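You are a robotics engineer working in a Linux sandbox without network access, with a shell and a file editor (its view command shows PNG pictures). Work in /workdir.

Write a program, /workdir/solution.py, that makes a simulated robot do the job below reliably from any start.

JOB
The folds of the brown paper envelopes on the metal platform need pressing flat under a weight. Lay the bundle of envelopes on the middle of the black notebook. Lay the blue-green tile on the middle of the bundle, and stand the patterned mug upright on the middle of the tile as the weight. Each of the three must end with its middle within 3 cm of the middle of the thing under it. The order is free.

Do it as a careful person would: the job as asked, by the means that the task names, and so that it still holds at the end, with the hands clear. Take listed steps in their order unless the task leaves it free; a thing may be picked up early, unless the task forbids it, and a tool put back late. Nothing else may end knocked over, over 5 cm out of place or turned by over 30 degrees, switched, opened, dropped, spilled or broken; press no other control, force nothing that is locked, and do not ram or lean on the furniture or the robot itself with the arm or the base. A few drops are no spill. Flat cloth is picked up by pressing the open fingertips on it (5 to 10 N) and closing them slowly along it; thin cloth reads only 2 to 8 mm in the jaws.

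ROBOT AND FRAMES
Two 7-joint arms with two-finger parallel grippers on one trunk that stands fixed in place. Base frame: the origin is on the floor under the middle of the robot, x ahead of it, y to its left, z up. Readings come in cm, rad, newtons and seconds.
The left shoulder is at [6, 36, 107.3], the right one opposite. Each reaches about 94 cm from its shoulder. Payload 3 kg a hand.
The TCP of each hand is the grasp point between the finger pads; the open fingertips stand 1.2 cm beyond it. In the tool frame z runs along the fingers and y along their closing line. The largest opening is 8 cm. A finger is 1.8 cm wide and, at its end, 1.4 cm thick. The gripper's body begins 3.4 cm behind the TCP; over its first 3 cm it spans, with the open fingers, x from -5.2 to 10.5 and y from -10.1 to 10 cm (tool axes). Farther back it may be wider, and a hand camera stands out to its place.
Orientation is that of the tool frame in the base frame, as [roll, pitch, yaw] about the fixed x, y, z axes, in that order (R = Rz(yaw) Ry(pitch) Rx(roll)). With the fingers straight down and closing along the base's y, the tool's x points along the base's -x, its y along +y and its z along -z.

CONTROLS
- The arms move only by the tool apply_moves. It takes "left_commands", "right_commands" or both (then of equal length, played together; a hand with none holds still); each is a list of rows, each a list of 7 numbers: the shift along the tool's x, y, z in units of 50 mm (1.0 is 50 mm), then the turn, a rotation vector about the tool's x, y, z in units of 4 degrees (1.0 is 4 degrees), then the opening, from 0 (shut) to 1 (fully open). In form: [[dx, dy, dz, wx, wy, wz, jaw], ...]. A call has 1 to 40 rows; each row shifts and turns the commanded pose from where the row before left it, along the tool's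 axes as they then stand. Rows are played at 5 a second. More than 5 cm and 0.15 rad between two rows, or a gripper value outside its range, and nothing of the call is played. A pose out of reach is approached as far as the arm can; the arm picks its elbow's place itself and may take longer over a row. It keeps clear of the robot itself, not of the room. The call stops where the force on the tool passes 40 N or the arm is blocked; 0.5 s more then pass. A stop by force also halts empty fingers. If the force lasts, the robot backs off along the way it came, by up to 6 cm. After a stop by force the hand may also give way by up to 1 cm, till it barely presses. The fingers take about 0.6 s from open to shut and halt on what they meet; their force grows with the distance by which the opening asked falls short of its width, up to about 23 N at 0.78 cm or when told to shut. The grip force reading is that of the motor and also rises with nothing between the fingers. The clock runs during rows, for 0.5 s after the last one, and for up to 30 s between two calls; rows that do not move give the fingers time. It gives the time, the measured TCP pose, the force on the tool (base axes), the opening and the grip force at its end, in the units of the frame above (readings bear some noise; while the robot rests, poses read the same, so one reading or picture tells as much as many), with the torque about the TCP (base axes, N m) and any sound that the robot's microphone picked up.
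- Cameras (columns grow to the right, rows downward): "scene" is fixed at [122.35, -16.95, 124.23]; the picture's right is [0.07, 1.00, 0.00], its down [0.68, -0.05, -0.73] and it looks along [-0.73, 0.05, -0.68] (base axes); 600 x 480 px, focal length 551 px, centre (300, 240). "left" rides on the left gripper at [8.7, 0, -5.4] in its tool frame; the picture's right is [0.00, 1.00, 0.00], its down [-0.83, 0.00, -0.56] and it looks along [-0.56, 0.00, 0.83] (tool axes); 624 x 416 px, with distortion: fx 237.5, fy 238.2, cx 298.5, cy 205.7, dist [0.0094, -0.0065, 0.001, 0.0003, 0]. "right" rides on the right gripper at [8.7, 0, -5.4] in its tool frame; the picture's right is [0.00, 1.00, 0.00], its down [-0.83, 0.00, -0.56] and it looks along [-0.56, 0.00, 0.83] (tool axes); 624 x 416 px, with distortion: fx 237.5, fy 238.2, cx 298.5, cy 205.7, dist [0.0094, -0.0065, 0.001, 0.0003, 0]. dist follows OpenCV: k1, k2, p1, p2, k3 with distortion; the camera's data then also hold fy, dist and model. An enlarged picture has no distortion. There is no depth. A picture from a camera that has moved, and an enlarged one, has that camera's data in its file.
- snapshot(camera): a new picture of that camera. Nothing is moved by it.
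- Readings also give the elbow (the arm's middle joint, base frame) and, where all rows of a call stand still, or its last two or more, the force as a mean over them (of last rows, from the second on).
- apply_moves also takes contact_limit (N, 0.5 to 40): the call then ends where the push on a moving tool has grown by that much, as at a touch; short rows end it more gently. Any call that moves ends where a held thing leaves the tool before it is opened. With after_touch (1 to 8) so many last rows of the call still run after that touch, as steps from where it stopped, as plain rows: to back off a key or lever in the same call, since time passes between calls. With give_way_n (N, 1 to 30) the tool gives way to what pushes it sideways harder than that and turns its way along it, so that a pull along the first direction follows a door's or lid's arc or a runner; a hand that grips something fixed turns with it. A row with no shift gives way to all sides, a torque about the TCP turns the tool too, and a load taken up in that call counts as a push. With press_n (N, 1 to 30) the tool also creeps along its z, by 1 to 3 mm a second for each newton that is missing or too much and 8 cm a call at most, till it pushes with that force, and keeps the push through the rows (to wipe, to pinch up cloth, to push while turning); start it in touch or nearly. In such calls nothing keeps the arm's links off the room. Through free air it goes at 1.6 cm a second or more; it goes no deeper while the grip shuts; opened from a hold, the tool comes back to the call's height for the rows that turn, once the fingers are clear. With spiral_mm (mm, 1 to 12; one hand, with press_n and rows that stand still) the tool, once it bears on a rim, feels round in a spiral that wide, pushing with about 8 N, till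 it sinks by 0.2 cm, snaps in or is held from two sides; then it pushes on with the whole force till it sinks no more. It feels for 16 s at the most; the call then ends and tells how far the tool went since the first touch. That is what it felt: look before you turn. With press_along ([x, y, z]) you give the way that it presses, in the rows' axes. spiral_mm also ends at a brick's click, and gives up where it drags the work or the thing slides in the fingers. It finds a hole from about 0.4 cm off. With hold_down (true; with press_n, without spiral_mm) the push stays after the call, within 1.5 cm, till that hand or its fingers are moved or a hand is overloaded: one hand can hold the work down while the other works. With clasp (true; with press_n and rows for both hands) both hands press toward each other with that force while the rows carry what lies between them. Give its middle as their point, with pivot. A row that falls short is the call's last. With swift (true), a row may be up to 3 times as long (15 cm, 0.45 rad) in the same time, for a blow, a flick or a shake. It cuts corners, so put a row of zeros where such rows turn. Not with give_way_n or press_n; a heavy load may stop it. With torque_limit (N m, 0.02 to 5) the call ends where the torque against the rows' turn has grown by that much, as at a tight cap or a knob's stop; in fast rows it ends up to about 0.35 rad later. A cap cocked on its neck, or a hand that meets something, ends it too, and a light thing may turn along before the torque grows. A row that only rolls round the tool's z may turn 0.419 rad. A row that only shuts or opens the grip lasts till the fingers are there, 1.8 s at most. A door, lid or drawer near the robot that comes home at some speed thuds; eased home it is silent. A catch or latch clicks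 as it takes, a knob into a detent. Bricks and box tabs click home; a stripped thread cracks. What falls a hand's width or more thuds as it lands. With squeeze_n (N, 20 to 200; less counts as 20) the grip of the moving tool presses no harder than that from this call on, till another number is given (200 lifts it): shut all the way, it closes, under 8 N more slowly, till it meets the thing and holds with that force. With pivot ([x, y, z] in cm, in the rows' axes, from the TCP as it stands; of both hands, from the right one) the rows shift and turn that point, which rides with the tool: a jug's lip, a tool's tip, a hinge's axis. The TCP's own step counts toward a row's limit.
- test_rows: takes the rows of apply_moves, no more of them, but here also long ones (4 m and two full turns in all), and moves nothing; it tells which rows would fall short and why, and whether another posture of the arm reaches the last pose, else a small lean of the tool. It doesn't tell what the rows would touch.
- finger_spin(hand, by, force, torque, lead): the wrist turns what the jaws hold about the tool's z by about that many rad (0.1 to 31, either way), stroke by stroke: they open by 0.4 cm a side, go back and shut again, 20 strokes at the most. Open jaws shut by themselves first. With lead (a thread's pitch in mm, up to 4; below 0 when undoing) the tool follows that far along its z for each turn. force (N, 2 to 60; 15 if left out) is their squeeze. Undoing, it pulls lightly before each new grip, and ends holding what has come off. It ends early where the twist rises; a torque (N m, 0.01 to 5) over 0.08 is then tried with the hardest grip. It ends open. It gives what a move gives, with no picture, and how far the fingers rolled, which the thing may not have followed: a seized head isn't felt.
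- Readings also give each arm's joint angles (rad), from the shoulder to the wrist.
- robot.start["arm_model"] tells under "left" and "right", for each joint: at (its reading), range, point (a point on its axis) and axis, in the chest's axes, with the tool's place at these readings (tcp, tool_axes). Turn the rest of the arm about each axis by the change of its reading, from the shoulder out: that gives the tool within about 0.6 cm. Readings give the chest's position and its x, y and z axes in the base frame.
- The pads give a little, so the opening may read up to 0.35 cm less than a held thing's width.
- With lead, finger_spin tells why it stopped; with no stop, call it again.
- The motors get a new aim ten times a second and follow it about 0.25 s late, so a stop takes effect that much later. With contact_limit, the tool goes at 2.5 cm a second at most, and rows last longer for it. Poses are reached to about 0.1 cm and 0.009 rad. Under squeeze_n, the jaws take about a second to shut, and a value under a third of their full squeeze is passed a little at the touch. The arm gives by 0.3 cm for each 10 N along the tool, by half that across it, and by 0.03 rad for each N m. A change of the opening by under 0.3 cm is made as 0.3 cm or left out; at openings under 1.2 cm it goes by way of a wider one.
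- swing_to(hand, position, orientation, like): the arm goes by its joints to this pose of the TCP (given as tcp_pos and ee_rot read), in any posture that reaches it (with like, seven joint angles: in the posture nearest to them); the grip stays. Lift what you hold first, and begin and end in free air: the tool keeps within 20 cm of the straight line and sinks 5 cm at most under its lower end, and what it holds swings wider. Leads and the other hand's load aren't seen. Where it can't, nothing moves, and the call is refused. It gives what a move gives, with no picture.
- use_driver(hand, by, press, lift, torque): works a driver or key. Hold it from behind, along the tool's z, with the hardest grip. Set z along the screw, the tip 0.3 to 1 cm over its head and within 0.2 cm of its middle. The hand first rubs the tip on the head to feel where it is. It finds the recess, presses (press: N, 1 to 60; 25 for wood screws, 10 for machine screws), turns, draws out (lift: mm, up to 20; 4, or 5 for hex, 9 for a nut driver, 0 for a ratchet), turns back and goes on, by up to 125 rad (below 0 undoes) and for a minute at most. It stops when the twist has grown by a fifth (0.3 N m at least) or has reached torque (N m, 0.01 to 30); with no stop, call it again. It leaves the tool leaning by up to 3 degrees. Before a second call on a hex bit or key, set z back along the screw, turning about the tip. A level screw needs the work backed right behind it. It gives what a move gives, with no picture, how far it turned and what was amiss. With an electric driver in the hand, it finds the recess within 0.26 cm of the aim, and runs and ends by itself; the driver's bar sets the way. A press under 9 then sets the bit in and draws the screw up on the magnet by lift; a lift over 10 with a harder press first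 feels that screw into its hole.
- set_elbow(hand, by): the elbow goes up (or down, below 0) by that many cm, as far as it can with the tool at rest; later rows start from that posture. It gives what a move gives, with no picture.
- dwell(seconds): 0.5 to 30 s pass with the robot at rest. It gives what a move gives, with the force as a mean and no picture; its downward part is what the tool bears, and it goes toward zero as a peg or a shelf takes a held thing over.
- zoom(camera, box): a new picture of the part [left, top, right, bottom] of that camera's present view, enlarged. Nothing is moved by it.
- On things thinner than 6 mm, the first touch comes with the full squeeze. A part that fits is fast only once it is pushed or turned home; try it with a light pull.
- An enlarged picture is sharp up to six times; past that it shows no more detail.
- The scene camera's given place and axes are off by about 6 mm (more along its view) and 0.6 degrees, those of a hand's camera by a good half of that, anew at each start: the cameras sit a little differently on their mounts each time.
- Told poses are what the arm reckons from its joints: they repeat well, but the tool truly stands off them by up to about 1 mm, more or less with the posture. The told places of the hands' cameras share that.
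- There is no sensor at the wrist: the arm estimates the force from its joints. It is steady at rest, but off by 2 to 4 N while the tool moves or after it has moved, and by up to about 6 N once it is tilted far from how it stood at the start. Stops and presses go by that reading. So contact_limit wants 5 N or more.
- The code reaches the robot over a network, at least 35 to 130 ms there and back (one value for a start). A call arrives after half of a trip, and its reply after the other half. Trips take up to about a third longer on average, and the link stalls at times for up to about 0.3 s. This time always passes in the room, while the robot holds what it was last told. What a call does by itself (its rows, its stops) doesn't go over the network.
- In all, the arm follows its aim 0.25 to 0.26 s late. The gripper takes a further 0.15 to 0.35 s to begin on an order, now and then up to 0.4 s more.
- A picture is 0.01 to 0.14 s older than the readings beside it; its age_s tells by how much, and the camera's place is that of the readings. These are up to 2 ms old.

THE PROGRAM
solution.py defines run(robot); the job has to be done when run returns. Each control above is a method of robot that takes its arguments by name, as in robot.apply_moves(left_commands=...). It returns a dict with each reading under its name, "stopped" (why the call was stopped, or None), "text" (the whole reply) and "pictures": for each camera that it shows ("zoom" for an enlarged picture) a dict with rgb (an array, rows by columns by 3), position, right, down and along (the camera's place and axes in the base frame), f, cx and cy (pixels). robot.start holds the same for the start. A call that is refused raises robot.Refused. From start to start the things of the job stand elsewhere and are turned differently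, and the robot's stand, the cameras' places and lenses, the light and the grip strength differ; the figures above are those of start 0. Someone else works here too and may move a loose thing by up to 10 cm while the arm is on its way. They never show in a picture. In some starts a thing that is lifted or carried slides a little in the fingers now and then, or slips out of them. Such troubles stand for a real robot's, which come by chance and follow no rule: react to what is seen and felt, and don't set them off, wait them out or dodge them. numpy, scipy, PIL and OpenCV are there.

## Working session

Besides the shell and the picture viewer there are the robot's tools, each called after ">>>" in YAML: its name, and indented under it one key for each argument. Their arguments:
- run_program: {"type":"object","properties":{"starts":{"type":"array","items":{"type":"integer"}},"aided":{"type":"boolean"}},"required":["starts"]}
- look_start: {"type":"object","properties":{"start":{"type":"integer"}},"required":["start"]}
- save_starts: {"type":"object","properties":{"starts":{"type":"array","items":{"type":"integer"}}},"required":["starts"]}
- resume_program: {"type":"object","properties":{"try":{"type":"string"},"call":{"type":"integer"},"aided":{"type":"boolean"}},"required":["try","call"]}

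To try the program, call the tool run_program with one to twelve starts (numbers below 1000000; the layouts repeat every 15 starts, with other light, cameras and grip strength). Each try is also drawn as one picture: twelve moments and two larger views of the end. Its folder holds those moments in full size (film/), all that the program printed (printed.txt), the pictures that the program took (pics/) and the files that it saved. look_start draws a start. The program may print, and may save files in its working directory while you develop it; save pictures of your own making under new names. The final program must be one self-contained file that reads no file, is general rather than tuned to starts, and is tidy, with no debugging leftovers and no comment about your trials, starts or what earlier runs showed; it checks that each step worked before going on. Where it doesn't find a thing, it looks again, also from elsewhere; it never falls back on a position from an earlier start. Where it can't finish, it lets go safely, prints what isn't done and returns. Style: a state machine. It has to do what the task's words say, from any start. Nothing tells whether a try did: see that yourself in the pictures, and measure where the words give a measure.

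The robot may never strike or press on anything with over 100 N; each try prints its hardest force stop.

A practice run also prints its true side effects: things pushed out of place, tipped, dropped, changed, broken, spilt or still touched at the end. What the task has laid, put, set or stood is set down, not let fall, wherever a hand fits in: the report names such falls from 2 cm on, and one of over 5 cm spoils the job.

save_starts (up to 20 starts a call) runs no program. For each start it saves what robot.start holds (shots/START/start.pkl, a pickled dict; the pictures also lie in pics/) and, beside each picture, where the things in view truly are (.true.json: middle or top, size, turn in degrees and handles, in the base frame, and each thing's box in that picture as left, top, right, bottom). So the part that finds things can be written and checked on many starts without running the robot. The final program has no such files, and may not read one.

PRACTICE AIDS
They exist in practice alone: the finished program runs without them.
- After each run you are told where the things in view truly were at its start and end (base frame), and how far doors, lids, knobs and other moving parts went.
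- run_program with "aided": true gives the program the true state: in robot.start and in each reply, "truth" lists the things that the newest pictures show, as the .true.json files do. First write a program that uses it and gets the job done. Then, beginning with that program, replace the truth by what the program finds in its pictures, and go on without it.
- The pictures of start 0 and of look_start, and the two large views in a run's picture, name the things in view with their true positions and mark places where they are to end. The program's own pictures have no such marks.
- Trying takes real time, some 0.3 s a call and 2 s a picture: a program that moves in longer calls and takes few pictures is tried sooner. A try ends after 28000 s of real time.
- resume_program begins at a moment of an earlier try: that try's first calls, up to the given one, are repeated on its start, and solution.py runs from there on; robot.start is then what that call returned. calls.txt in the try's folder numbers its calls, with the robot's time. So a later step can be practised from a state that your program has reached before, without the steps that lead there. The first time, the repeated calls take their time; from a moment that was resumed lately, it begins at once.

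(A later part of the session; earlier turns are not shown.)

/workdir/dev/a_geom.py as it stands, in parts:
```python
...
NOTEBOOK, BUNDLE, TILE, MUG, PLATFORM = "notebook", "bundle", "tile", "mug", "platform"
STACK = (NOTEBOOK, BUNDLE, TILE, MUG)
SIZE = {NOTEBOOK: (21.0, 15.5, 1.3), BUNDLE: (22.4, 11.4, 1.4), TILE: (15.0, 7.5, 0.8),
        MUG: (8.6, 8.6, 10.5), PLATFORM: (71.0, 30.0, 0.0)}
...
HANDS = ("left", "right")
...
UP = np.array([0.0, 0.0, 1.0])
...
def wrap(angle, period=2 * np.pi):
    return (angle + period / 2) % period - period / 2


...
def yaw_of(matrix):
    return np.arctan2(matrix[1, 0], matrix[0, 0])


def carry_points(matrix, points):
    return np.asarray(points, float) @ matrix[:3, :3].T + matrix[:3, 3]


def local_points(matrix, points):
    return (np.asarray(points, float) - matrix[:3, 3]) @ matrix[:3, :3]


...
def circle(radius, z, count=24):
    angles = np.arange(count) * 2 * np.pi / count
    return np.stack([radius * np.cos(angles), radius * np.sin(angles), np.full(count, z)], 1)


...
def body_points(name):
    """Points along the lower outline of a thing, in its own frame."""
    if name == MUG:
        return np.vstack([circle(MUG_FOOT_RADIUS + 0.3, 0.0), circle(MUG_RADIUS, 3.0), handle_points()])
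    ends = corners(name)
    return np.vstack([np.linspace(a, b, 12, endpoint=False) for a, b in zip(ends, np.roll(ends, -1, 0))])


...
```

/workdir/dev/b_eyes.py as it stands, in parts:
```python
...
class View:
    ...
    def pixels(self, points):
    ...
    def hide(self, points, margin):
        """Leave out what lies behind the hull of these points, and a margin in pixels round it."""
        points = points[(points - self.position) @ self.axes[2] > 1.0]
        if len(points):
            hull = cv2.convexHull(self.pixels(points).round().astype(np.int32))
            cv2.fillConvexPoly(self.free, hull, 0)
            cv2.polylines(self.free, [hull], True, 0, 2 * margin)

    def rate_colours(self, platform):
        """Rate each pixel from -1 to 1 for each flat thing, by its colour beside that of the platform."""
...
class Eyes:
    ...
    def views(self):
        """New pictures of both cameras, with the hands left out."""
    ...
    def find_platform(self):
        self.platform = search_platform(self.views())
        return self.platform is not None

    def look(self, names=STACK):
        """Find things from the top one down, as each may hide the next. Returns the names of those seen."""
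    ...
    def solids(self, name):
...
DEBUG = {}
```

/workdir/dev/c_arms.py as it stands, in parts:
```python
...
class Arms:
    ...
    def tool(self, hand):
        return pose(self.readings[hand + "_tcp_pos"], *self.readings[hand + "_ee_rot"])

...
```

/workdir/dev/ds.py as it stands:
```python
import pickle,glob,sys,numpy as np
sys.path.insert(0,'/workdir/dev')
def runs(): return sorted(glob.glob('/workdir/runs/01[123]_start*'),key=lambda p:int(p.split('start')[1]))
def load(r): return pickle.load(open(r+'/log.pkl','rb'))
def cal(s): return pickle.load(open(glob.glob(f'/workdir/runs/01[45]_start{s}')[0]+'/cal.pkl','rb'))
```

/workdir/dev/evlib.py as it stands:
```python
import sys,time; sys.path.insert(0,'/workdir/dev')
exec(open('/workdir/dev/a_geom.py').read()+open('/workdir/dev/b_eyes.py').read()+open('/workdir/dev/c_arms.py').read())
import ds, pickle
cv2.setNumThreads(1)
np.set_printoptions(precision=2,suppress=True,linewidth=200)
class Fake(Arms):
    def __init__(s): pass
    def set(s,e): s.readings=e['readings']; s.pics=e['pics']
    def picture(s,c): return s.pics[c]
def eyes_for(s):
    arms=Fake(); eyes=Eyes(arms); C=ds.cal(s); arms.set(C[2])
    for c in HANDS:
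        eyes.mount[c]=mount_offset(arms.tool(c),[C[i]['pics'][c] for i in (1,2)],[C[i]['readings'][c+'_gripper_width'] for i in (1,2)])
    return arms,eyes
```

View /workdir/tmp/m1.png

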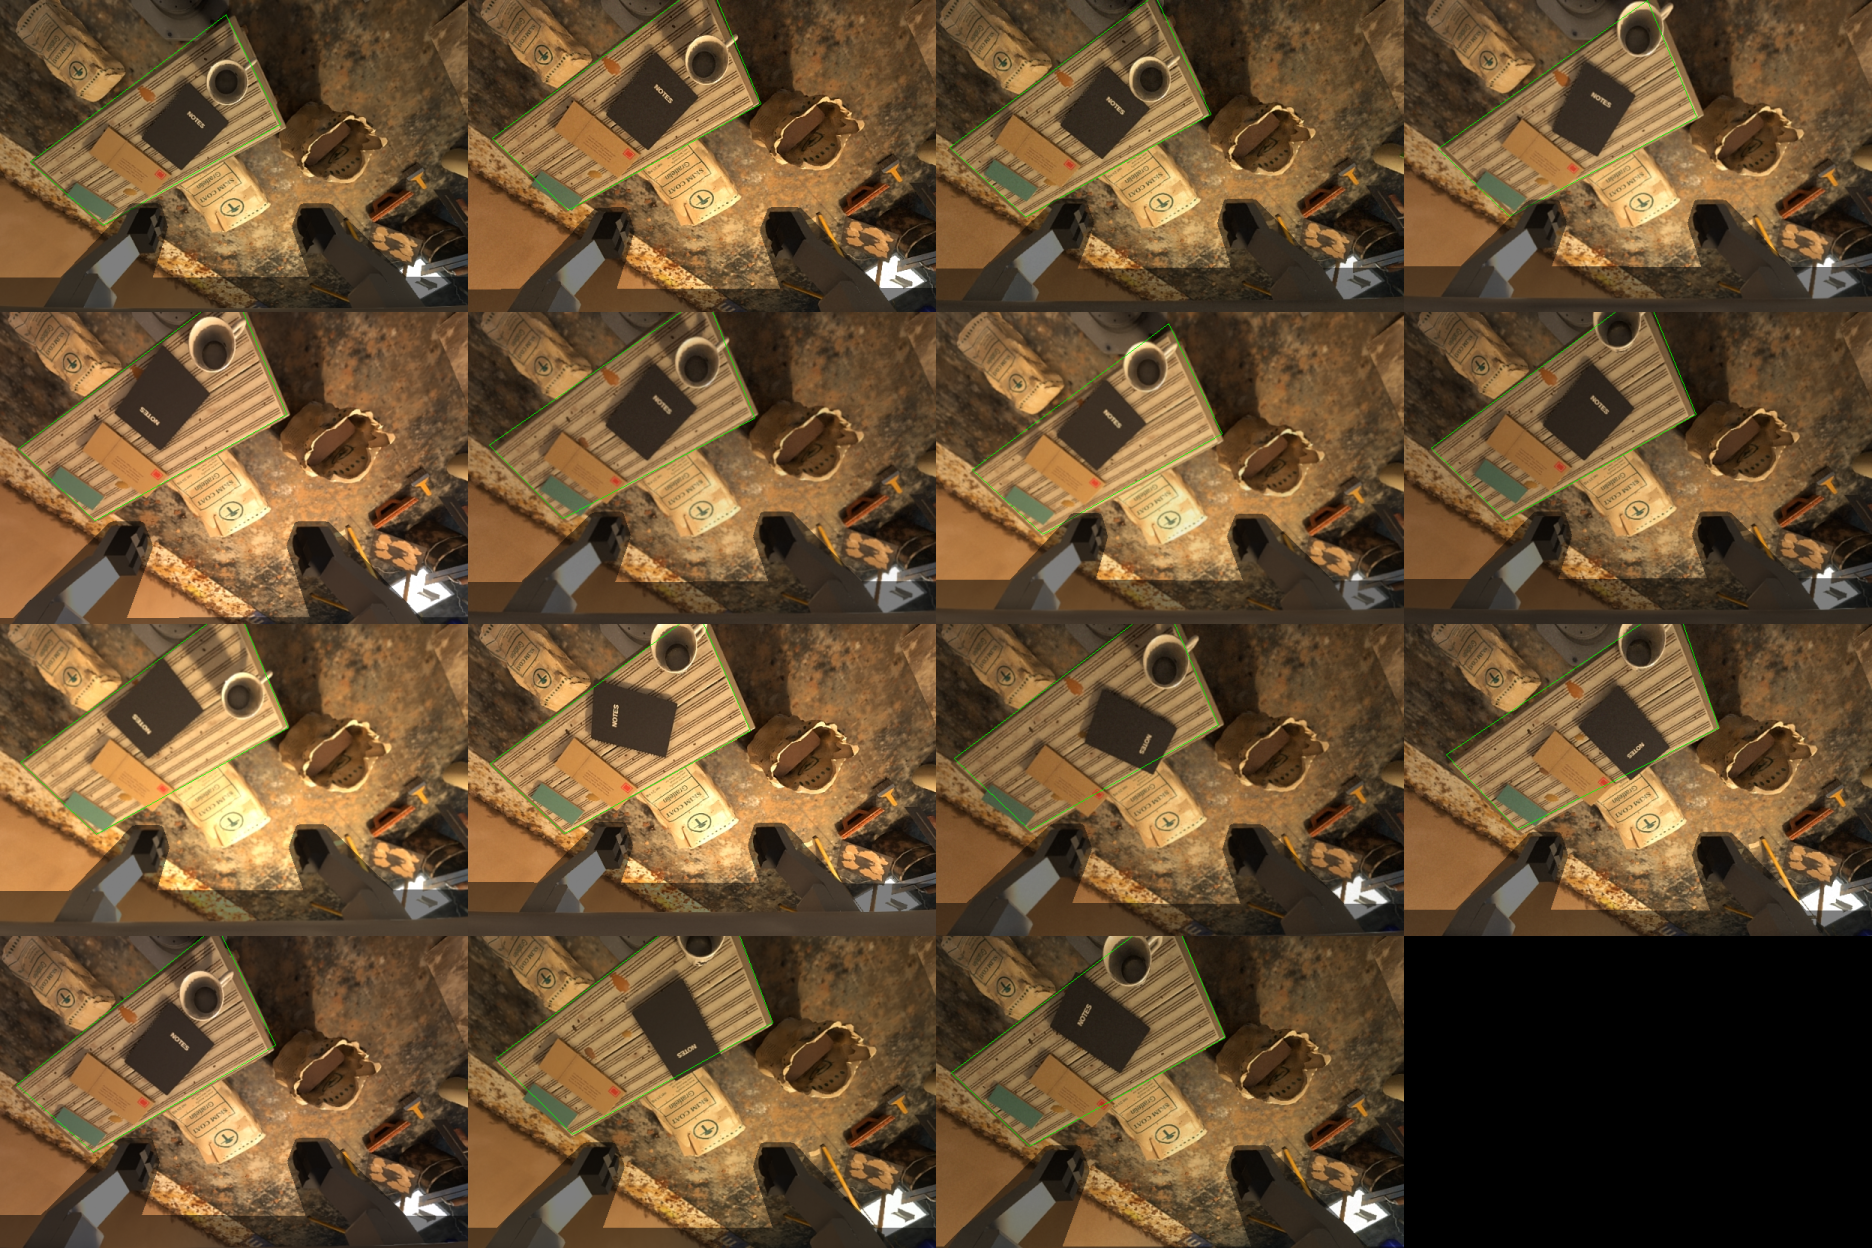

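```bash
cd /workdir && cat > dev/ev2.py <<'E'
exec(open('/workdir/dev/evlib.py').read())
from multiprocessing import Pool
def one(s):
    arms,eyes=eyes_for(s); eyes.find_platform(); eyes.platform[2,3]=56.8
    L=ds.load(ds.runs()[s]); out=[]
    for i,e in enumerate(L[1:],1):
        arms.set(e); DEBUG.clear(); t0=time.time()
        if e['state']=='carry':
            held=STACK[len(e['names'])]; eyes.things[held]=e['things'][held]
        seen=eyes.look(e['names'])
        row=dict(s=s,i=i,state=e['state'],close=e['close'],t=time.time()-t0,dbg=dict(DEBUG),err={},seen=seen,names=e['names'],things=dict(eyes.things),true=e['things'],tool={h:arms.tool(h) for h in HANDS})
        for n in e['names']:
            if n in eyes.things:
                T=e['things'][n]; d=local_points(T,eyes.things[n][:3,3])
                row['err'][n]=np.r_[d,np.degrees(wrap(yaw_of(eyes.things[n])-yaw_of(T),2*np.pi if n==MUG else np.pi))]
        out.append(row)
    return out
if __name__=='__main__':
    S=[int(a) for a in sys.argv[1:]] or range(15)
    with Pool(2) as p: out=sum(p.map(one,S,1),[])
    pickle.dump(out,open('/workdir/tmp/ev2.pkl','wb'))
E
cat > dev/rep2.py <<'E'
import pickle,numpy as np,sys
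np.set_printoptions(precision=2,suppress=True,linewidth=220)
out=pickle.load(open('/workdir/tmp/ev2.pkl','rb'))
print('time',np.mean([r['t'] for r in out]))
def target(r):
    if r['state']!='approach': return None
    m=np.mean([r['tool'][h][:2,3] for h in r['close']],0)
    c=[n for n in r['true'] if n!='notebook']
    return min(c,key=lambda n:np.hypot(*(r['true'][n][:2,3]-m))+(0 if n!='mug' else -3)) 
for n in ('notebook','bundle','tile','mug'):
    for kind in ('survey','target','approach','carry'):
        rows=[r for r in out if n in r['names'] and (('target' if target(r)==n else r['state'])==kind)]
        E=np.array([r['err'][n] for r in rows if n in r['seen']])
        if len(E): print('%-9s%-9s seen %3d/%3d mean'%(n,kind,len(E),len(rows)),E.mean(0),'sd',E.std(0),'max',np.abs(E).max(0))
for r in out:
    for n in r['names']:
        e=r['err'].get(n); tg=target(r)==n
        if n not in r['seen']:
            if r['state']=='survey' or tg: print('MISS',r['s'],r['i'],r['state'],n,r['dbg'].get(n),[(round(float(a[0]),2),a[1]) for a in r['dbg'].get('rim',[])] if n=='mug' else '')
        elif np.hypot(*e[:2])>float(sys.argv[1]) or abs(e[3])>(15 if n=='mug' else 4):
            print('ERR ',r['s'],r['i'],r['state'],'T' if tg else ' ',n,e,r['dbg'].get(n),([(round(float(a[0]),2),round(a[2])) for a in r['dbg'].get('rim',[])],r['dbg']['handle'].max()) if n=='mug' else '')
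E
export OMP_NUM_THREADS=1 OPENBLAS_NUM_THREADS=1; time python3 dev/ev2.py && python3 dev/rep2.py 0.9
```

```text
time 0.40108766125386797
notebook survey    seen  65/ 73 mean [ 0.15  0.08  0.   -0.01] sd [0.32 0.51 0.   1.5 ] max [1.04 1.1  0.   4.63]
notebook approach  seen 132/226 mean [ 0.1  -0.17  0.    0.05] sd [0.53 0.9  0.   1.6 ] max [ 1.98  3.34  0.   13.75]
notebook carry     seen  60/122 mean [0.21 0.19 0.   0.47] sd [ 1.23  1.17  0.   15.88] max [ 5.58  4.09  0.   89.53]
bundle   survey    seen  73/ 73 mean [-0.2  -0.1   0.   -0.25] sd [0.14 0.16 0.   0.55] max [0.57 0.68 0.   2.  ]
bundle   target    seen  78/ 79 mean [-1.48 -0.24  0.    3.06] sd [3.08 0.58 0.   8.9 ] max [14.2   2.37  0.   41.94]
bundle   approach  seen 146/147 mean [ 0.01  0.06  0.   -0.33] sd [0.39 0.28 0.   1.37] max [1.04 0.86 0.   6.3 ]
bundle   carry     seen  87/ 87 mean [-0.14  0.01  0.    0.2 ] sd [0.62 0.39 0.   3.54] max [ 2.78  2.03  0.   28.35]
tile     survey    seen  73/ 73 mean [-0.13 -0.09 -0.    0.06] sd [0.12 0.15 0.01 0.45] max [0.35 0.38 0.11 1.25]
tile     target    seen  86/ 87 mean [-0.05  0.07 -0.01  0.28] sd [0.09 0.11 0.02 0.32] max [0.34 0.33 0.13 0.96]
tile     approach  seen 104/139 mean [ 0.02 -0.11  0.    0.06] sd [0.24 0.6  0.   0.36] max [0.62 4.09 0.   1.46]
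tile     carry     seen  25/ 25 mean [0.16 0.03 0.   0.09] sd [0.25 0.2  0.   0.35] max [0.55 0.5  0.   1.31]
mug      survey    seen  72/ 73 mean [-3.79  0.65  0.12 22.45] sd [ 11.53   1.81   0.44 133.15] max [ 50.89  13.95   2.41 178.26]
mug      target    seen  60/ 60 mean [ 0.13 -0.03  0.   -6.17] sd [ 0.2   0.23  0.   83.67] max [  0.55   0.49   0.   178.  ]
mug      approach  seen 113/166 mean [-14.24  -2.16   0.32  -5.97] sd [20.6   5.03  0.57 61.15] max [ 58.96  18.8    2.7  177.43]
ERR  0 1 survey   mug [   0.09    0.29    0.   -162.  ] None ([(0.87, 32), (0.43, 53)], np.float64(0.33285708449745033))
ERR  0 2 approach   mug [-28.11   1.6    1.3  -10.41] None ([(0.83, 43), (0.38, 17)], np.float64(0.30357771484792895))
ERR  0 3 approach T bundle [-8.75 -0.18  0.    0.53] 0.110471554 
ERR  0 5 survey   mug [   0.09    0.29    0.   -152.  ] None ([(0.86, 32), (0.39, 46)], np.float64(0.2410866840157026))
ERR  0 6 approach   mug [-39.62  -7.34   1.18   4.83] None ([(0.37, 17), (0.38, 18)], np.float64(0.17210022231277125))
ERR  0 7 approach   tile [-0.15 -2.08  0.   -0.7 ] 0.29282203 
ERR  0 8 approach T bundle [-2.97 -0.22  0.   12.27] 0.39358371 
ERR  0 9 approach T bundle [-0.92 -0.05  0.    0.82] 0.38689837 
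ERR  0 12 carry   notebook [ 2.25  4.09  0.   89.53] 0.45404577 
ERR  0 13 survey   mug [   0.09    0.29    0.   -172.  ] None ([(0.87, 32), (0.41, 33)], np.float64(0.1470454982626504))
ERR  0 14 approach   notebook [ 0.07 -1.22  0.   13.75] 0.11903108 
ERR  0 14 approach   mug [-31.56  -9.12   0.    -2.  ] None ([(0.88, 43), (0.42, 35)], np.float64(0.4576260858531344))
ERR  0 19 carry   bundle [ 0.39  0.59  0.   -4.08] 0.64818674 
ERR  0 20 carry   notebook [ 1.47 -0.7   0.   14.39] 0.120279595 
ERR  0 21 carry   notebook [ 2.8  -0.27  0.    1.12] 0.112340316 
ERR  0 22 survey   mug [   0.09    0.29    0.   -172.  ] None ([(0.86, 32), (0.43, 35)], np.float64(0.529049388689091))
ERR  0 23 approach T mug [   0.45   -0.15    0.   -172.  ] None ([(0.79, 17), (0.47, 67)], np.float64(0.11620977555836523))
ERR  0 24 approach T mug [   0.45   -0.15    0.   -172.  ] None ([(0.77, 16), (0.46, 67)], np.float64(0.10705186299566172))
ERR  0 25 approach T mug [   0.45   -0.15    0.   -172.  ] None ([(0.61, 13), (0.46, 63)], np.float64(0.06966009218304749))
ERR  0 26 approach T mug [   0.45   -0.15    0.   -172.  ] None ([(0.61, 13), (0.49, 63)], np.float64(0.057040340913847354))
ERR  1 1 survey   mug [  0.22   0.13   0.   168.  ] None ([(0.85, 33), (0.34, 36)], np.float64(0.25593062120745724))
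ERR  1 2 approach   mug [-28.2    5.03   1.36  -2.01] None ([(0.78, 42), (0.4, 16)], np.float64(0.4159174525444685))
MISS 1 3 approach bundle 0.09940333 
ERR  1 4 approach T bundle [-14.2   -0.08   0.    -1.08] 0.1843258 
ERR  1 5 approach T bundle [-14.    -0.31   0.     1.85] 0.19372757 
ERR  1 6 survey   mug [-49.4    4.62   0.   153.  ] None ([(0.87, 33), (0.37, 31)], np.float64(0.3377915738341898))
ERR  1 7 approach   mug [-35.78  -9.15   1.4  153.  ] None ([(0.36, 17), (0.41, 22)], np.float64(0.10996894254353164))
ERR  1 11 carry   notebook [0.03 0.99 0.   0.48] 0.14689972 
ERR  1 12 carry   notebook [ 1.51  1.33  0.   -0.55] 0.36829364 
ERR  1 13 survey   mug [-25.29   4.07   1.3  168.  ] None ([(0.87, 33), (0.37, 33)], np.float64(0.17856246577215434))
ERR  1 14 approach   mug [-57.34  -7.51   0.8   -2.  ] None ([(0.86, 42), (0.35, 20)], np.float64(0.3622658745067518))
ERR  1 20 carry   notebook [1.79 1.16 0.   0.06] 0.101945646 
ERR  1 22 survey   mug [  0.24   0.33   0.   168.  ] None ([(0.85, 33), (0.45, 36)], np.float64(0.4403629166070751))
ERR  1 23 approach T mug [ -0.    -0.04   0.   168.  ] None ([(0.79, 17), (0.59, 83)], np.float64(0.3367906451272135))
ERR  1 24 approach T mug [ -0.    -0.04   0.   168.  ] None ([(0.76, 16), (0.58, 83)], np.float64(0.18186431434307407))
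ERR  2 1 survey   mug [ -0.12   0.46   0.   178.  ] None ([(0.88, 31), (0.4, 51)], np.float64(0.23053460524497799))
ERR  2 2 approach   mug [ -38.36   -4.12    1.4  -142.  ] None ([(0.3, 20), (0.39, 41)], np.float64(0.161182643692781))
ERR  2 4 approach T bundle [-6.28 -1.87  0.    9.99] 0.4506028 
ERR  2 5 approach T bundle [-6.32 -1.56  0.    9.16] 0.4877876 
ERR  2 7 carry   notebook [ 0.58  1.24  0.   -0.43] 0.38245746 
ERR  2 8 survey   mug [ -24.61    4.47    1.3  -142.  ] None ([(0.86, 32), (0.39, 33)], np.float64(0.07804978367363452))
ERR  2 9 approach   notebook [ 0.95 -0.34  0.    2.03] 0.15900597 
ERR  2 9 approach   mug [-52.3   -4.42   0.68  -1.22] None ([(0.82, 45), (0.32, 22)], np.float64(0.5313931202104178))
ERR  2 16 carry   bundle [-2.76  2.03  0.   28.35] 0.1557873 
ERR  2 17 survey   mug [-0.12  0.46  0.   43.  ] None ([(0.83, 32), (0.37, 38)], np.float64(0.12232595783971113))
ERR  3 1 survey   mug [  -0.01    0.49    0.   -177.  ] None ([(0.85, 33), (0.35, 40)], np.float64(0.2111888648099204))
ERR  3 2 approach   notebook [ 0.41 -0.85  0.    2.85] 0.38833022 
ERR  3 2 approach   mug [ -25.9   -16.68    1.3  -170.01] None ([(0.34, 14), (0.35, 58)], np.float64(0.3065377967640474))
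ERR  3 4 approach T bundle [-0.77  0.77  0.   -0.07] 0.28209937 
ERR  3 5 survey   mug [  0.19   0.47   0.   178.  ] None ([(0.85, 32), (0.42, 35)], np.float64(0.24296652219039355))
ERR  3 6 approach   mug [-58.96   1.28   0.58  -6.26] None ([(0.32, 19), (0.39, 18)], np.float64(0.1872184371244278))
ERR  3 8 approach   notebook [ 0.1  -1.32  0.    0.18] 0.115417585 
ERR  3 8 approach T bundle [-5.26 -1.93  0.   24.37] 0.57391495 
ERR  3 9 approach   notebook [ 0.08 -1.28  0.    0.23] 0.119100325 
ERR  3 9 approach T bundle [-5.56 -1.98  0.   32.14] 0.5848087 
ERR  3 12 carry   notebook [ 0.29  0.86  0.   -0.4 ] 0.3791058 
ERR  3 13 survey   mug [ -0.01   0.49   0.   178.  ] None ([(0.86, 32), (0.42, 35)], np.float64(0.351654847628229))
ERR  3 14 approach   notebook [ 0.34  1.09  0.   -1.1 ] 0.20938875 
ERR  3 14 approach   mug [-38.21 -15.17   0.    -2.  ] None ([(0.88, 44), (0.35, 32)], np.float64(0.6298220709089712))
ERR  3 15 approach   notebook [-0.28  0.91  0.   -0.51] 0.11658929 
ERR  3 16 approach   notebook [-0.32  0.99  0.   -0.45] 0.11544358 
ERR  3 17 approach   notebook [-0.32  0.98  0.   -0.46] 0.11674857 
ERR  3 18 carry   notebook [-0.31  0.99  0.   -0.73] 0.11949343 
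ERR  3 19 carry   notebook [  2.05   2.15   0.   -80.62] 0.12174538 
ERR  3 20 carry   notebook [ 1.19 -0.48  0.   -0.87] 0.18317187 
ERR  3 21 carry   notebook [0.52 0.35 0.   9.29] 0.12966362 
ERR  3 21 carry   bundle [-0.18  0.13  0.    6.52] 0.74382496 
ERR  3 22 survey   mug [-27.94  -0.51   2.41 171.66] None ([(0.87, 32), (0.48, 32)], np.float64(0.6110928326862067))
ERR  4 1 survey   mug [-47.55   1.31   0.   178.  ] None ([(0.87, 31), (0.36, 30)], np.float64(0.18960297094123327))
ERR  4 2 approach   mug [-51.02   0.94   0.48 127.4 ] None ([(0.32, 18), (0.39, 15)], np.float64(0.12369586114859778))
ERR  4 3 approach   notebook [-0.46 -1.15  0.   -0.88] 0.318198 
ERR  4 4 approach   notebook [-0.47 -1.79  0.   -0.62] 0.18994974 
ERR  4 5 approach   notebook [-0.47 -1.74  0.   -0.72] 0.19811857 
ERR  4 6 carry   notebook [-0.28 -1.99  0.    0.11] 0.15022632 
ERR  4 7 carry   notebook [-5.58 -1.91  0.   -2.19] 0.31987795 
ERR  4 8 survey   mug [ -0.14   0.13   0.   176.33] None ([(0.79, 29), (0.39, 32)], np.float64(0.1825279976408336))
ERR  4 9 approach   mug [-35.74  -0.94   0.    -7.  ] None ([(0.9, 47), (0.33, 26)], np.float64(0.5088828878880146))
ERR  4 12 survey   mug [  0.05   0.1    0.   148.  ] None ([(0.86, 30), (0.46, 33)], np.float64(0.17860044655861598))
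ERR  4 13 approach   mug [-31.97  -1.4    0.    -7.  ] None ([(0.9, 46), (0.34, 23)], np.float64(0.5173001443506926))
ERR  4 14 approach   bundle [-0.22  0.08  0.   -5.21] 0.70687836 
ERR  4 15 approach   bundle [ 0.03  0.67  0.   -6.3 ] 0.71121943 
ERR  4 16 approach   bundle [-0.    0.66  0.   -6.16] 0.70950663 
ERR  4 17 carry   bundle [-0.09  0.63  0.   -6.73] 0.7047154 
ERR  4 18 carry   notebook [-1.1  -0.11  0.    0.07] 0.12892094 
ERR  4 18 carry   bundle [-0.87 -0.73  0.    1.86] 0.6738037 
ERR  4 21 approach T mug [ -0.02  -0.49   0.   168.  ] None ([(0.82, 16), (0.61, 79)], np.float64(0.3696799400057634))
ERR  4 22 approach T mug [ -0.02  -0.49   0.   168.  ] None ([(0.81, 15), (0.66, 79)], np.float64(0.3704308757368816))
ERR  4 26 carry   bundle [ 1.08  0.15  0.   -1.29] 0.18017732 
MISS 5 1 survey mug None [(0.86, array([35.22, 20.93, 67.3 ])), (0.43, array([56.85, -7.16, 67.3 ]))]
ERR  5 2 approach   mug [-35.97 -11.25   1.4  -17.  ] None ([(0.33, 15), (0.35, 23)], np.float64(0.24832758193989282))
ERR  5 4 approach T bundle [-1.   -0.04  0.   -0.12] 0.2686298 
ERR  5 5 approach T bundle [-0.94 -0.04  0.   -0.05] 0.26509303 
ERR  5 7 carry   notebook [ 0.03  1.48  0.   -0.55] 0.34447765 
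ERR  5 8 carry   notebook [-3.13  1.99  0.   -0.35] 0.33855474 
ERR  5 9 survey   mug [-24.62   2.42   1.3  -17.  ] None ([(0.87, 32), (0.38, 33)], np.float64(0.08386394851516121))
ERR  5 10 approach   notebook [1.34 0.81 0.   0.89] 0.14367028 
ERR  5 10 approach   mug [-53.17  -7.27   0.8   -2.  ] None ([(0.86, 44), (0.37, 18)], np.float64(0.5116532030887653))
ERR  5 24 survey   mug [ 0.13  0.23  0.   25.  ] None ([(0.85, 29), (0.74, 39)], np.float64(0.1486566921087526))
ERR  6 1 survey   mug [  0.06   0.33   0.   178.  ] None ([(0.87, 31), (0.42, 38)], np.float64(0.3952794645211721))
ERR  6 2 approach   mug [-22.86 -12.33   0.98   3.91] None ([(0.33, 15), (0.38, 39)], np.float64(0.17269233240171802))
ERR  6 4 approach T bundle [-1.67 -0.19  0.   10.15] 0.55707645 
ERR  6 6 approach   mug [-39.42 -13.15   1.19   5.14] None ([(0.36, 18), (0.4, 23)], np.float64(0.2405400833328833))
ERR  6 7 approach T bundle [-5.96 -1.18  0.   11.65] 0.73992825 
ERR  6 8 approach   notebook [0.07 1.14 0.   0.31] 0.15002874 
ERR  6 8 approach T bundle [-6.69 -2.37  0.   19.71] 0.50076824 
ERR  6 9 approach   notebook [0.04 1.15 0.   0.32] 0.1346127 
ERR  6 9 approach T bundle [-6.24 -1.47  0.   29.12] 0.4978029 
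ERR  6 10 carry   notebook [-0.07  1.31  0.    0.68] 0.13901907 
ERR  6 11 carry   notebook [-0.08  1.52  0.   -0.81] 0.39279884 
ERR  6 12 survey   mug [   0.06    0.33    0.   -172.  ] None ([(0.88, 32), (0.37, 39)], np.float64(0.4306762368042608))
ERR  6 13 approach   notebook [1.5  0.87 0.   0.63] 0.14055498 
ERR  6 13 approach   bundle [-0.91 -0.12  0.    0.97] 0.68633384 
ERR  6 13 approach   mug [-34.01 -15.48   0.    -2.  ] None ([(0.88, 47), (0.4, 32)], np.float64(0.6144065604683271))
ERR  6 18 carry   bundle [-1.13  0.12  0.   -1.83] 0.7026763 
ERR  6 19 carry   notebook [1.41 1.18 0.   0.21] 0.14161184 
ERR  6 19 carry   bundle [-1.32 -0.3   0.    1.92] 0.688883 
ERR  6 20 carry   bundle [-0.67 -1.08  0.    4.2 ] 0.7555227 
ERR  7 1 survey   mug [   0.15    0.17    0.   -152.  ] None ([(0.85, 33), (0.39, 46)], np.float64(0.23228239165994344))
ERR  7 2 approach   mug [ -45.24   -0.3     1.4  -147.  ] None ([(0.32, 22), (0.42, 17)], np.float64(0.22449308273349391))
ERR  7 4 approach   tile [-0.22 -4.09  0.   -0.42] 0.102366984 
ERR  7 5 approach   tile [-0.21 -3.81  0.    0.03] 0.12915687 
ERR  7 7 carry   notebook [ 0.41  0.9   0.   -0.78] 0.40410152 
ERR  7 9 approach   notebook [0.78 0.06 0.   4.32] 0.28062612 
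MISS 7 9 approach tile 0.050222084 
ERR  7 9 approach   mug [-55.58  -4.07   0.8   -2.  ] None ([(0.88, 49), (0.32, 14)], np.float64(0.8706012092226383))
ERR  7 10 approach   notebook [1.9  0.81 0.   1.2 ] 0.15030123 
ERR  7 11 approach   notebook [-0.22  0.96  0.    1.53] 0.10271618 
ERR  7 12 approach   notebook [-0.16  0.99  0.    1.45] 0.10252215 
ERR  7 14 survey   mug [  -0.05    0.19    0.   -177.  ] None ([(0.88, 32), (0.37, 39)], np.float64(0.4588758298876189))
ERR  7 15 approach   notebook [-0.41  0.94  0.    0.44] 0.120949015 
ERR  7 15 approach   mug [-29.23  -6.1    1.3   -4.3 ] None ([(0.9, 49), (0.4, 22)], np.float64(0.521668472851497))
ERR  7 16 approach   notebook [ 1.24 -0.45  0.   -0.3 ] 0.28332946 
ERR  7 17 approach   notebook [ 1.85  0.72  0.   -0.15] 0.1897262 
ERR  7 18 approach   notebook [ 1.85  0.7   0.   -0.45] 0.1875726 
ERR  7 19 carry   notebook [ 1.83  0.76  0.   -0.08] 0.19727737 
ERR  7 20 survey   mug [  -0.05    0.19    0.   -177.  ] None ([(0.87, 32), (0.51, 32)], np.float64(0.32399431750631547))
ERR  7 21 approach   mug [-37.27  -4.3    0.5   -2.44] None ([(0.89, 49), (0.36, 14)], np.float64(0.5263166190266009))
ERR  7 22 approach   notebook [0.53 0.21 0.   4.72] 0.28881073 
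ERR  7 23 approach   notebook [ 1.47 -1.41  0.   -0.52] 0.22131851 
ERR  7 24 approach   notebook [ 1.54 -1.45  0.   -0.48] 0.22245902 
ERR  7 25 carry   notebook [ 1.51 -1.46  0.   -0.46] 0.22283563 
ERR  7 27 survey   mug [  -0.05    0.19    0.   -177.  ] None ([(0.86, 32), (0.44, 33)], np.float64(0.5475691747080463))
ERR  7 28 approach   notebook [-0.04 -0.97  0.    0.56] 0.21476358 
ERR  7 30 approach   notebook [-0.02 -1.1   0.    0.6 ] 0.22559322 
ERR  7 31 approach   notebook [ 0.08 -1.1   0.    1.64] 0.22547802 
ERR  7 32 carry   notebook [ 0.12 -1.07  0.    1.43] 0.22487892 
ERR  7 33 carry   notebook [-0.07 -1.16  0.   -0.7 ] 0.21297997 
ERR  8 2 approach   notebook [-0.81 -1.83  0.   -0.4 ] 0.77567786 
ERR  8 2 approach   mug [-36.17  -6.96   1.4   -2.  ] None ([(0.37, 21), (0.38, 39)], np.float64(0.08467732848233275))
ERR  8 3 approach   notebook [-0.76 -2.52  0.   -0.29] 0.53348505 
ERR  8 4 approach   notebook [-0.66 -3.34  0.   -0.19] 0.28809127 
ERR  8 5 approach   notebook [-0.79 -3.17  0.   -1.08] 0.29307923 
ERR  8 6 carry   notebook [-0.84 -3.2   0.   -3.01] 0.21774484 
ERR  8 7 carry   notebook [-1.38 -2.39  0.   16.46] 0.3924049 
ERR  8 8 survey   mug [ -0.02   0.28   0.   173.  ] None ([(0.84, 34), (0.4, 35)], np.float64(0.13203092120598942))
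ERR  8 9 approach   mug [-55.95  -2.32   0.8   -2.  ] None ([(0.87, 42), (0.38, 18)], np.float64(0.650786588841414))
ERR  8 17 survey   notebook [ 0.39 -1.1   0.    0.24] 0.16895914 
ERR  8 17 survey   mug [-25.95  13.95   2.07 178.26] None ([(0.84, 34), (0.48, 31)], np.float64(0.1644025494486196))
ERR  8 18 approach   notebook [-0.23 -1.2   0.    0.22] 0.16965371 
ERR  8 19 approach   notebook [-0.21 -1.26  0.    0.16] 0.17486985 
ERR  8 20 approach   notebook [-0.21 -1.36  0.    0.16] 0.15217684 
ERR  8 21 approach   notebook [-0.19 -1.37  0.    0.12] 0.15449056 
ERR  8 22 carry   notebook [-0.19 -1.41  0.    0.11] 0.1396918 
ERR  9 1 survey   mug [  0.06   0.19   0.   178.  ] None ([(0.86, 32), (0.37, 36)], np.float64(0.22516461549039857))
ERR  9 2 approach   notebook [ 0.29 -1.11  0.    1.31] 0.7509816 
ERR  9 2 approach   mug [-51.63  -2.33   0.62 177.43] None ([(0.31, 17), (0.34, 16)], np.float64(0.04768728425330723))
ERR  9 3 approach   notebook [ 0.   -1.74  0.   -0.46] 0.37492618 
ERR  9 4 approach   notebook [-0.69 -2.08  0.   -0.48] 0.20279545 
ERR  9 4 approach T bundle [ -0.78  -0.95   0.   -14.27] 0.55914575 
ERR  9 5 survey   mug [  0.06   0.19   0.   173.  ] None ([(0.86, 31), (0.37, 37)], np.float64(0.3909427109255652))
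ERR  9 6 approach   notebook [-0.67 -1.29  0.    0.58] 0.1259632 
ERR  9 6 approach   mug [ -23.58   -8.6     1.22 -177.  ] None ([(0.36, 17), (0.32, 19)], np.float64(0.20350841718754525))
ERR  9 8 approach T bundle [-5.99 -1.67  0.   41.94] 0.5771897 
ERR  9 9 approach T bundle [-4.98 -1.19  0.   37.77] 0.575177 
ERR  9 11 carry   notebook [ 0.03 -1.07  0.    0.24] 0.33495322 
ERR  9 12 survey   mug [  0.04  -0.01   0.   173.  ] None ([(0.87, 32), (0.37, 33)], np.float64(0.24357877121180727))
ERR  9 13 approach   notebook [-0.16 -1.82  0.    0.83] 0.10302684 
ERR  9 13 approach   mug [-53.98 -14.94   0.8   -2.  ] None ([(0.84, 51), (0.36, 21)], np.float64(0.702338517077458))
ERR  9 19 survey   mug [  0.06   0.19   0.   173.  ] None ([(0.87, 32), (0.46, 34)], np.float64(0.3490585050152733))
ERR  9 20 approach   mug [-21.08  -6.29   2.7   -2.  ] None ([(0.85, 50), (0.32, 24)], np.float64(0.6824502169056686))
ERR  9 21 approach   notebook [-0.05 -1.19  0.    0.09] 0.12446615 
ERR  9 24 survey   mug [  0.04  -0.01   0.   173.  ] None ([(0.86, 31), (0.44, 34)], np.float64(0.407692450988263))
ERR  9 25 approach   mug [-35.95  -4.26   0.8   -2.  ] None ([(0.83, 51), (0.34, 14)], np.float64(0.6088137780968702))
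ERR  9 26 approach   notebook [-0.04 -1.19  0.    0.17] 0.12085284 
ERR  9 30 survey   notebook [ 0.62 -0.4   0.   -4.06] 0.16775338 
ERR  9 31 approach   mug [-19.1   -6.53   2.7   -2.  ] None ([(0.84, 50), (0.44, 21)], np.float64(0.5887914942046543))
ERR  9 34 approach   bundle [-1.04 -0.19  0.    0.66] 0.7852799 
ERR  9 35 carry   bundle [-0.98 -0.15  0.   -0.02] 0.6218096 
ERR  9 36 survey   mug [  0.06   0.19   0.   173.  ] None ([(0.88, 32), (0.45, 38)], np.float64(0.30556877355042605))
ERR  9 37 approach T mug [  0.46   0.14   0.   178.  ] None ([(0.75, 18), (0.4, 56)], np.float64(0.18933262546386032))
ERR  9 38 approach T mug [   0.46    0.14    0.   -177.  ] None ([(0.7, 17), (0.39, 56)], np.float64(0.22411993742910102))
ERR  9 39 approach T mug [   0.44   -0.06    0.   -172.  ] None ([(0.53, 14), (0.4, 56)], np.float64(0.20428524413515758))
ERR  9 40 approach T mug [   0.44   -0.06    0.   -177.  ] None ([(0.53, 14), (0.39, 56)], np.float64(0.19553209816717973))
ERR  10 1 survey   mug [ -50.89    1.12    0.   -177.  ] None ([(0.85, 32), (0.44, 30)], np.float64(0.24255200378748662))
ERR  10 2 approach   mug [ -30.43   15.13    0.   -177.  ] None ([(0.29, 20), (0.42, 28)], np.float64(0.044270479029360495))
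ERR  10 3 approach   notebook [ 0.46  1.02  0.   -0.24] 0.19020645 
ERR  10 5 survey   mug [  -0.01    0.32    0.   -177.  ] None ([(0.87, 32), (0.43, 43)], np.float64(0.29258413204103284))
ERR  10 6 approach   mug [ -28.26   -4.88    0.   -177.  ] None ([(0.27, 12), (0.48, 39)], np.float64(0.031138491248272518))
ERR  10 13 survey   mug [ -0.01   0.32   0.   178.  ] None ([(0.85, 32), (0.42, 43)], np.float64(0.2086913286532266))
ERR  10 14 approach   notebook [-0.    1.06  0.   -2.08] 0.10941434 
ERR  10 14 approach   mug [-58.77  -3.95   0.8   -2.  ] None ([(0.87, 44), (0.31, 18)], np.float64(0.5722893827248411))
MISS 10 23 survey notebook 0.05926851 
ERR  10 23 survey   mug [  -0.01    0.32    0.   -177.  ] None ([(0.85, 32), (0.41, 36)], np.float64(0.24262868678508412))
ERR  10 25 approach   bundle [0.91 0.05 0.   1.51] 0.6371995 
ERR  10 25 approach   mug [  1.87   0.89   0.   138.  ] None ([(0.41, 35), (0.57, 80)], np.float64(0.2663556875394295))
ERR  10 26 approach   bundle [ 1.02 -0.07  0.    3.18] 0.5435045 
ERR  10 26 approach   mug [ -1.41   2.1    0.   173.  ] None ([(0.02, 43), (0.55, 79)], np.float64(0.2413578450934255))
ERR  10 27 approach   mug [ -1.43   1.9    0.   168.  ] None ([(0.0, 43), (0.55, 80)], np.float64(0.23188258121064553))
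ERR  10 28 carry   bundle [-2.78 -0.52  0.    3.36] 0.33305177 
ERR  10 29 survey   mug [  -0.04    0.12    0.   -177.  ] None ([(0.85, 32), (0.43, 36)], np.float64(0.32681009177550013))
MISS 10 36 survey notebook 0.09504771 
ERR  11 1 survey   mug [   0.1     0.16    0.   -177.  ] None ([(0.83, 34), (0.34, 49)], np.float64(0.24564937674507675))
ERR  11 2 approach   mug [ -15.07  -18.8     1.3  -172.  ] None ([(0.33, 15), (0.59, 49)], np.float64(0.318561063079397))
MISS 11 8 survey notebook 0.05847721 
ERR  11 8 survey   mug [   0.1     0.16    0.   -177.  ] None ([(0.86, 31), (0.39, 37)], np.float64(0.5194663415028699))
ERR  11 9 approach   mug [-52.01 -14.29   0.8   -2.  ] None ([(0.88, 45), (0.34, 18)], np.float64(0.5971692867595843))
MISS 11 17 survey notebook 0.049499065 
ERR  11 17 survey   mug [-0.07  0.39  0.   28.  ] None ([(0.87, 31), (0.43, 42)], np.float64(0.31262048567852824))
ERR  11 18 approach T mug [  0.27  -0.07   0.   -57.  ] None ([(0.79, 17), (0.48, 77)], np.float64(0.23735426024216866))
ERR  11 19 approach T mug [  0.27  -0.07   0.   163.  ] None ([(0.76, 16), (0.5, 84)], np.float64(0.29298043238341376))
ERR  11 20 approach T mug [ 0.24 -0.26  0.   73.  ] None ([(0.64, 13), (0.49, 69)], np.float64(0.16171241728052999))
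MISS 11 24 survey notebook 0.051575962 
ERR  12 1 survey   mug [ -0.27   0.39   0.   158.  ] None ([(0.85, 30), (0.43, 32)], np.float64(0.153926713390509))
ERR  12 2 approach   mug [-33.72 -11.06   1.4  158.  ] None ([(0.32, 18), (0.37, 17)], np.float64(0.11774518252273078))
ERR  12 4 approach T bundle [-7.2  -1.03  0.    7.01] 0.25389102 
ERR  12 5 approach T bundle [-6.92 -0.7   0.    4.73] 0.2538232 
ERR  12 7 carry   notebook [0.07 1.02 0.   0.05] 0.39422467 
ERR  12 9 approach   notebook [0.66 0.57 0.   4.21] 0.2145349 
ERR  12 9 approach   mug [-54.52 -10.06   0.8   -2.  ] None ([(0.87, 47), (0.36, 21)], np.float64(0.5936539600839742))
ERR  12 14 carry   notebook [2.75 1.28 0.   0.49] 0.11579678 
ERR  12 17 survey   mug [ -0.25   0.59   0.   158.  ] None ([(0.87, 31), (0.44, 38)], np.float64(0.21576243782261953))
ERR  13 1 survey   mug [   0.26    0.15    0.   -167.  ] None ([(0.81, 34), (0.37, 39)], np.float64(0.28849646607992063))
ERR  13 2 approach   mug [ -57.96    0.24    0.8  -167.  ] None ([(0.29, 18), (0.4, 17)], np.float64(0.08807698846684926))
ERR  13 8 carry   notebook [-0.12  0.9   0.   -0.  ] 0.15416585 
MISS 13 9 survey notebook 0.07160646 
ERR  13 9 survey   mug [  0.09   0.37   0.   163.  ] None ([(0.87, 31), (0.34, 35)], np.float64(0.21732046271175276))
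ERR  13 10 approach   mug [-43.76  -3.92   0.    -2.  ] None ([(0.86, 47), (0.34, 23)], np.float64(0.698019839416109))
ERR  13 11 approach   mug [-0.04  0.99  0.   -2.  ] None ([(0.86, 47), (0.16, 10)], np.float64(0.6781831683631397))
ERR  13 18 carry   bundle [-0.09 -0.83  0.   -4.89] 0.77098805 
MISS 13 19 survey notebook 0.06760777 
MISS 13 26 survey notebook 0.076913536 
ERR  14 1 survey   notebook [ 0.47 -0.94  0.   -1.02] 0.8093964 
ERR  14 1 survey   mug [  0.13   0.38   0.   163.  ] None ([(0.88, 30), (0.39, 34)], np.float64(0.3279557306563389))
ERR  14 2 approach   mug [   1.1     0.06    0.   -172.  ] None ([(0.27, 25), (0.58, 52)], np.float64(0.2750050089677514))
ERR  14 3 approach   notebook [ 1.17 -0.82  0.   -0.36] 0.36255363 
ERR  14 4 approach   notebook [ 1.98 -0.53  0.    1.2 ] 0.10041843 
ERR  14 7 carry   notebook [ 2.02  1.44  0.   -0.54] 0.42449927 
ERR  14 8 survey   notebook [ 0.93 -0.52  0.   -4.63] 0.124122195 
ERR  14 8 survey   mug [  0.13   0.38   0.   173.  ] None ([(0.87, 29), (0.39, 32)], np.float64(0.6461584104570872))
ERR  14 9 approach   mug [-50.1  -13.2    0.7   -1.18] None ([(0.88, 50), (0.33, 21)], np.float64(0.6003458069787342))
ERR  14 16 carry   bundle [-1.69 -0.04  0.   -1.92] 0.4578765 
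ERR  14 17 survey   notebook [ 1.04 -0.56  0.   -4.57] 0.12536123 
ERR  14 17 survey   mug [  0.13   0.38   0.   173.  ] None ([(0.86, 29), (0.39, 36)], np.float64(0.38821698425737045))
ERR  14 19 approach T mug [  -0.09    0.21    0.   -177.  ] None ([(0.77, 15), (0.52, 61)], np.float64(0.2148455314028221))
ERR  14 23 survey   notebook [ 0.78 -0.47  0.   -4.38] 0.10760461 
real	1m31.017s
user	2m57.365s
sys	0m1.199s
```

```bash
cd /workdir && cat > dev/show.py <<'E'
exec(open('/workdir/dev/evlib.py').read())
# args: s,i,cam,name
ims=[]
for a in sys.argv[1:]:
    s,i,c,n=a.split(','); s=int(s); i=int(i)
    arms,eyes=eyes_for(s); eyes.find_platform(); eyes.platform[2,3]=56.8
    e=ds.load(ds.runs()[s])[i]; arms.set(e); eyes.things=dict(e['things'])
    v=eyes.views()[c=='r']; v.rate_colours(eyes.platform)
    n={'n':NOTEBOOK,'b':BUNDLE,'t':TILE}[n]
    for o in STACK[STACK.index(n)+1:]:
        for p in eyes.solids(o): v.hide(p,3)
    im=v.picture['rgb'].copy(); lk=((v.likeness[n]+1)*127).astype('u1')[...,None].repeat(3,2); lk[v.free==0]=(60,60,140)
    for z,col in ((0,(255,0,0)),(SIZE[n][2],(0,255,0))):
        P=carry_points(e['things'][n],body_points(n)+z*UP); P=P[(P-v.position)@v.axes[2]>1]
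        for p in v.pixels(P):
            for m in (im,lk): cv2.circle(m,tuple(p.round().astype(int).tolist()),1,col,-1)
    ims.append(np.vstack([im[:340],lk[:340]]))
while len(ims)%3: ims.append(ims[0]*0)
cv2.imwrite('/workdir/tmp/m1.png',np.vstack([np.hstack(ims[i:i+3]) for i in range(0,len(ims),3)])[...,::-1])
E
python3 dev/show.py 3,8,l,b 3,8,r,b 1,4,r,b 8,3,l,n 11,17,l,n 14,1,l,n
```

```text
(no output)
```

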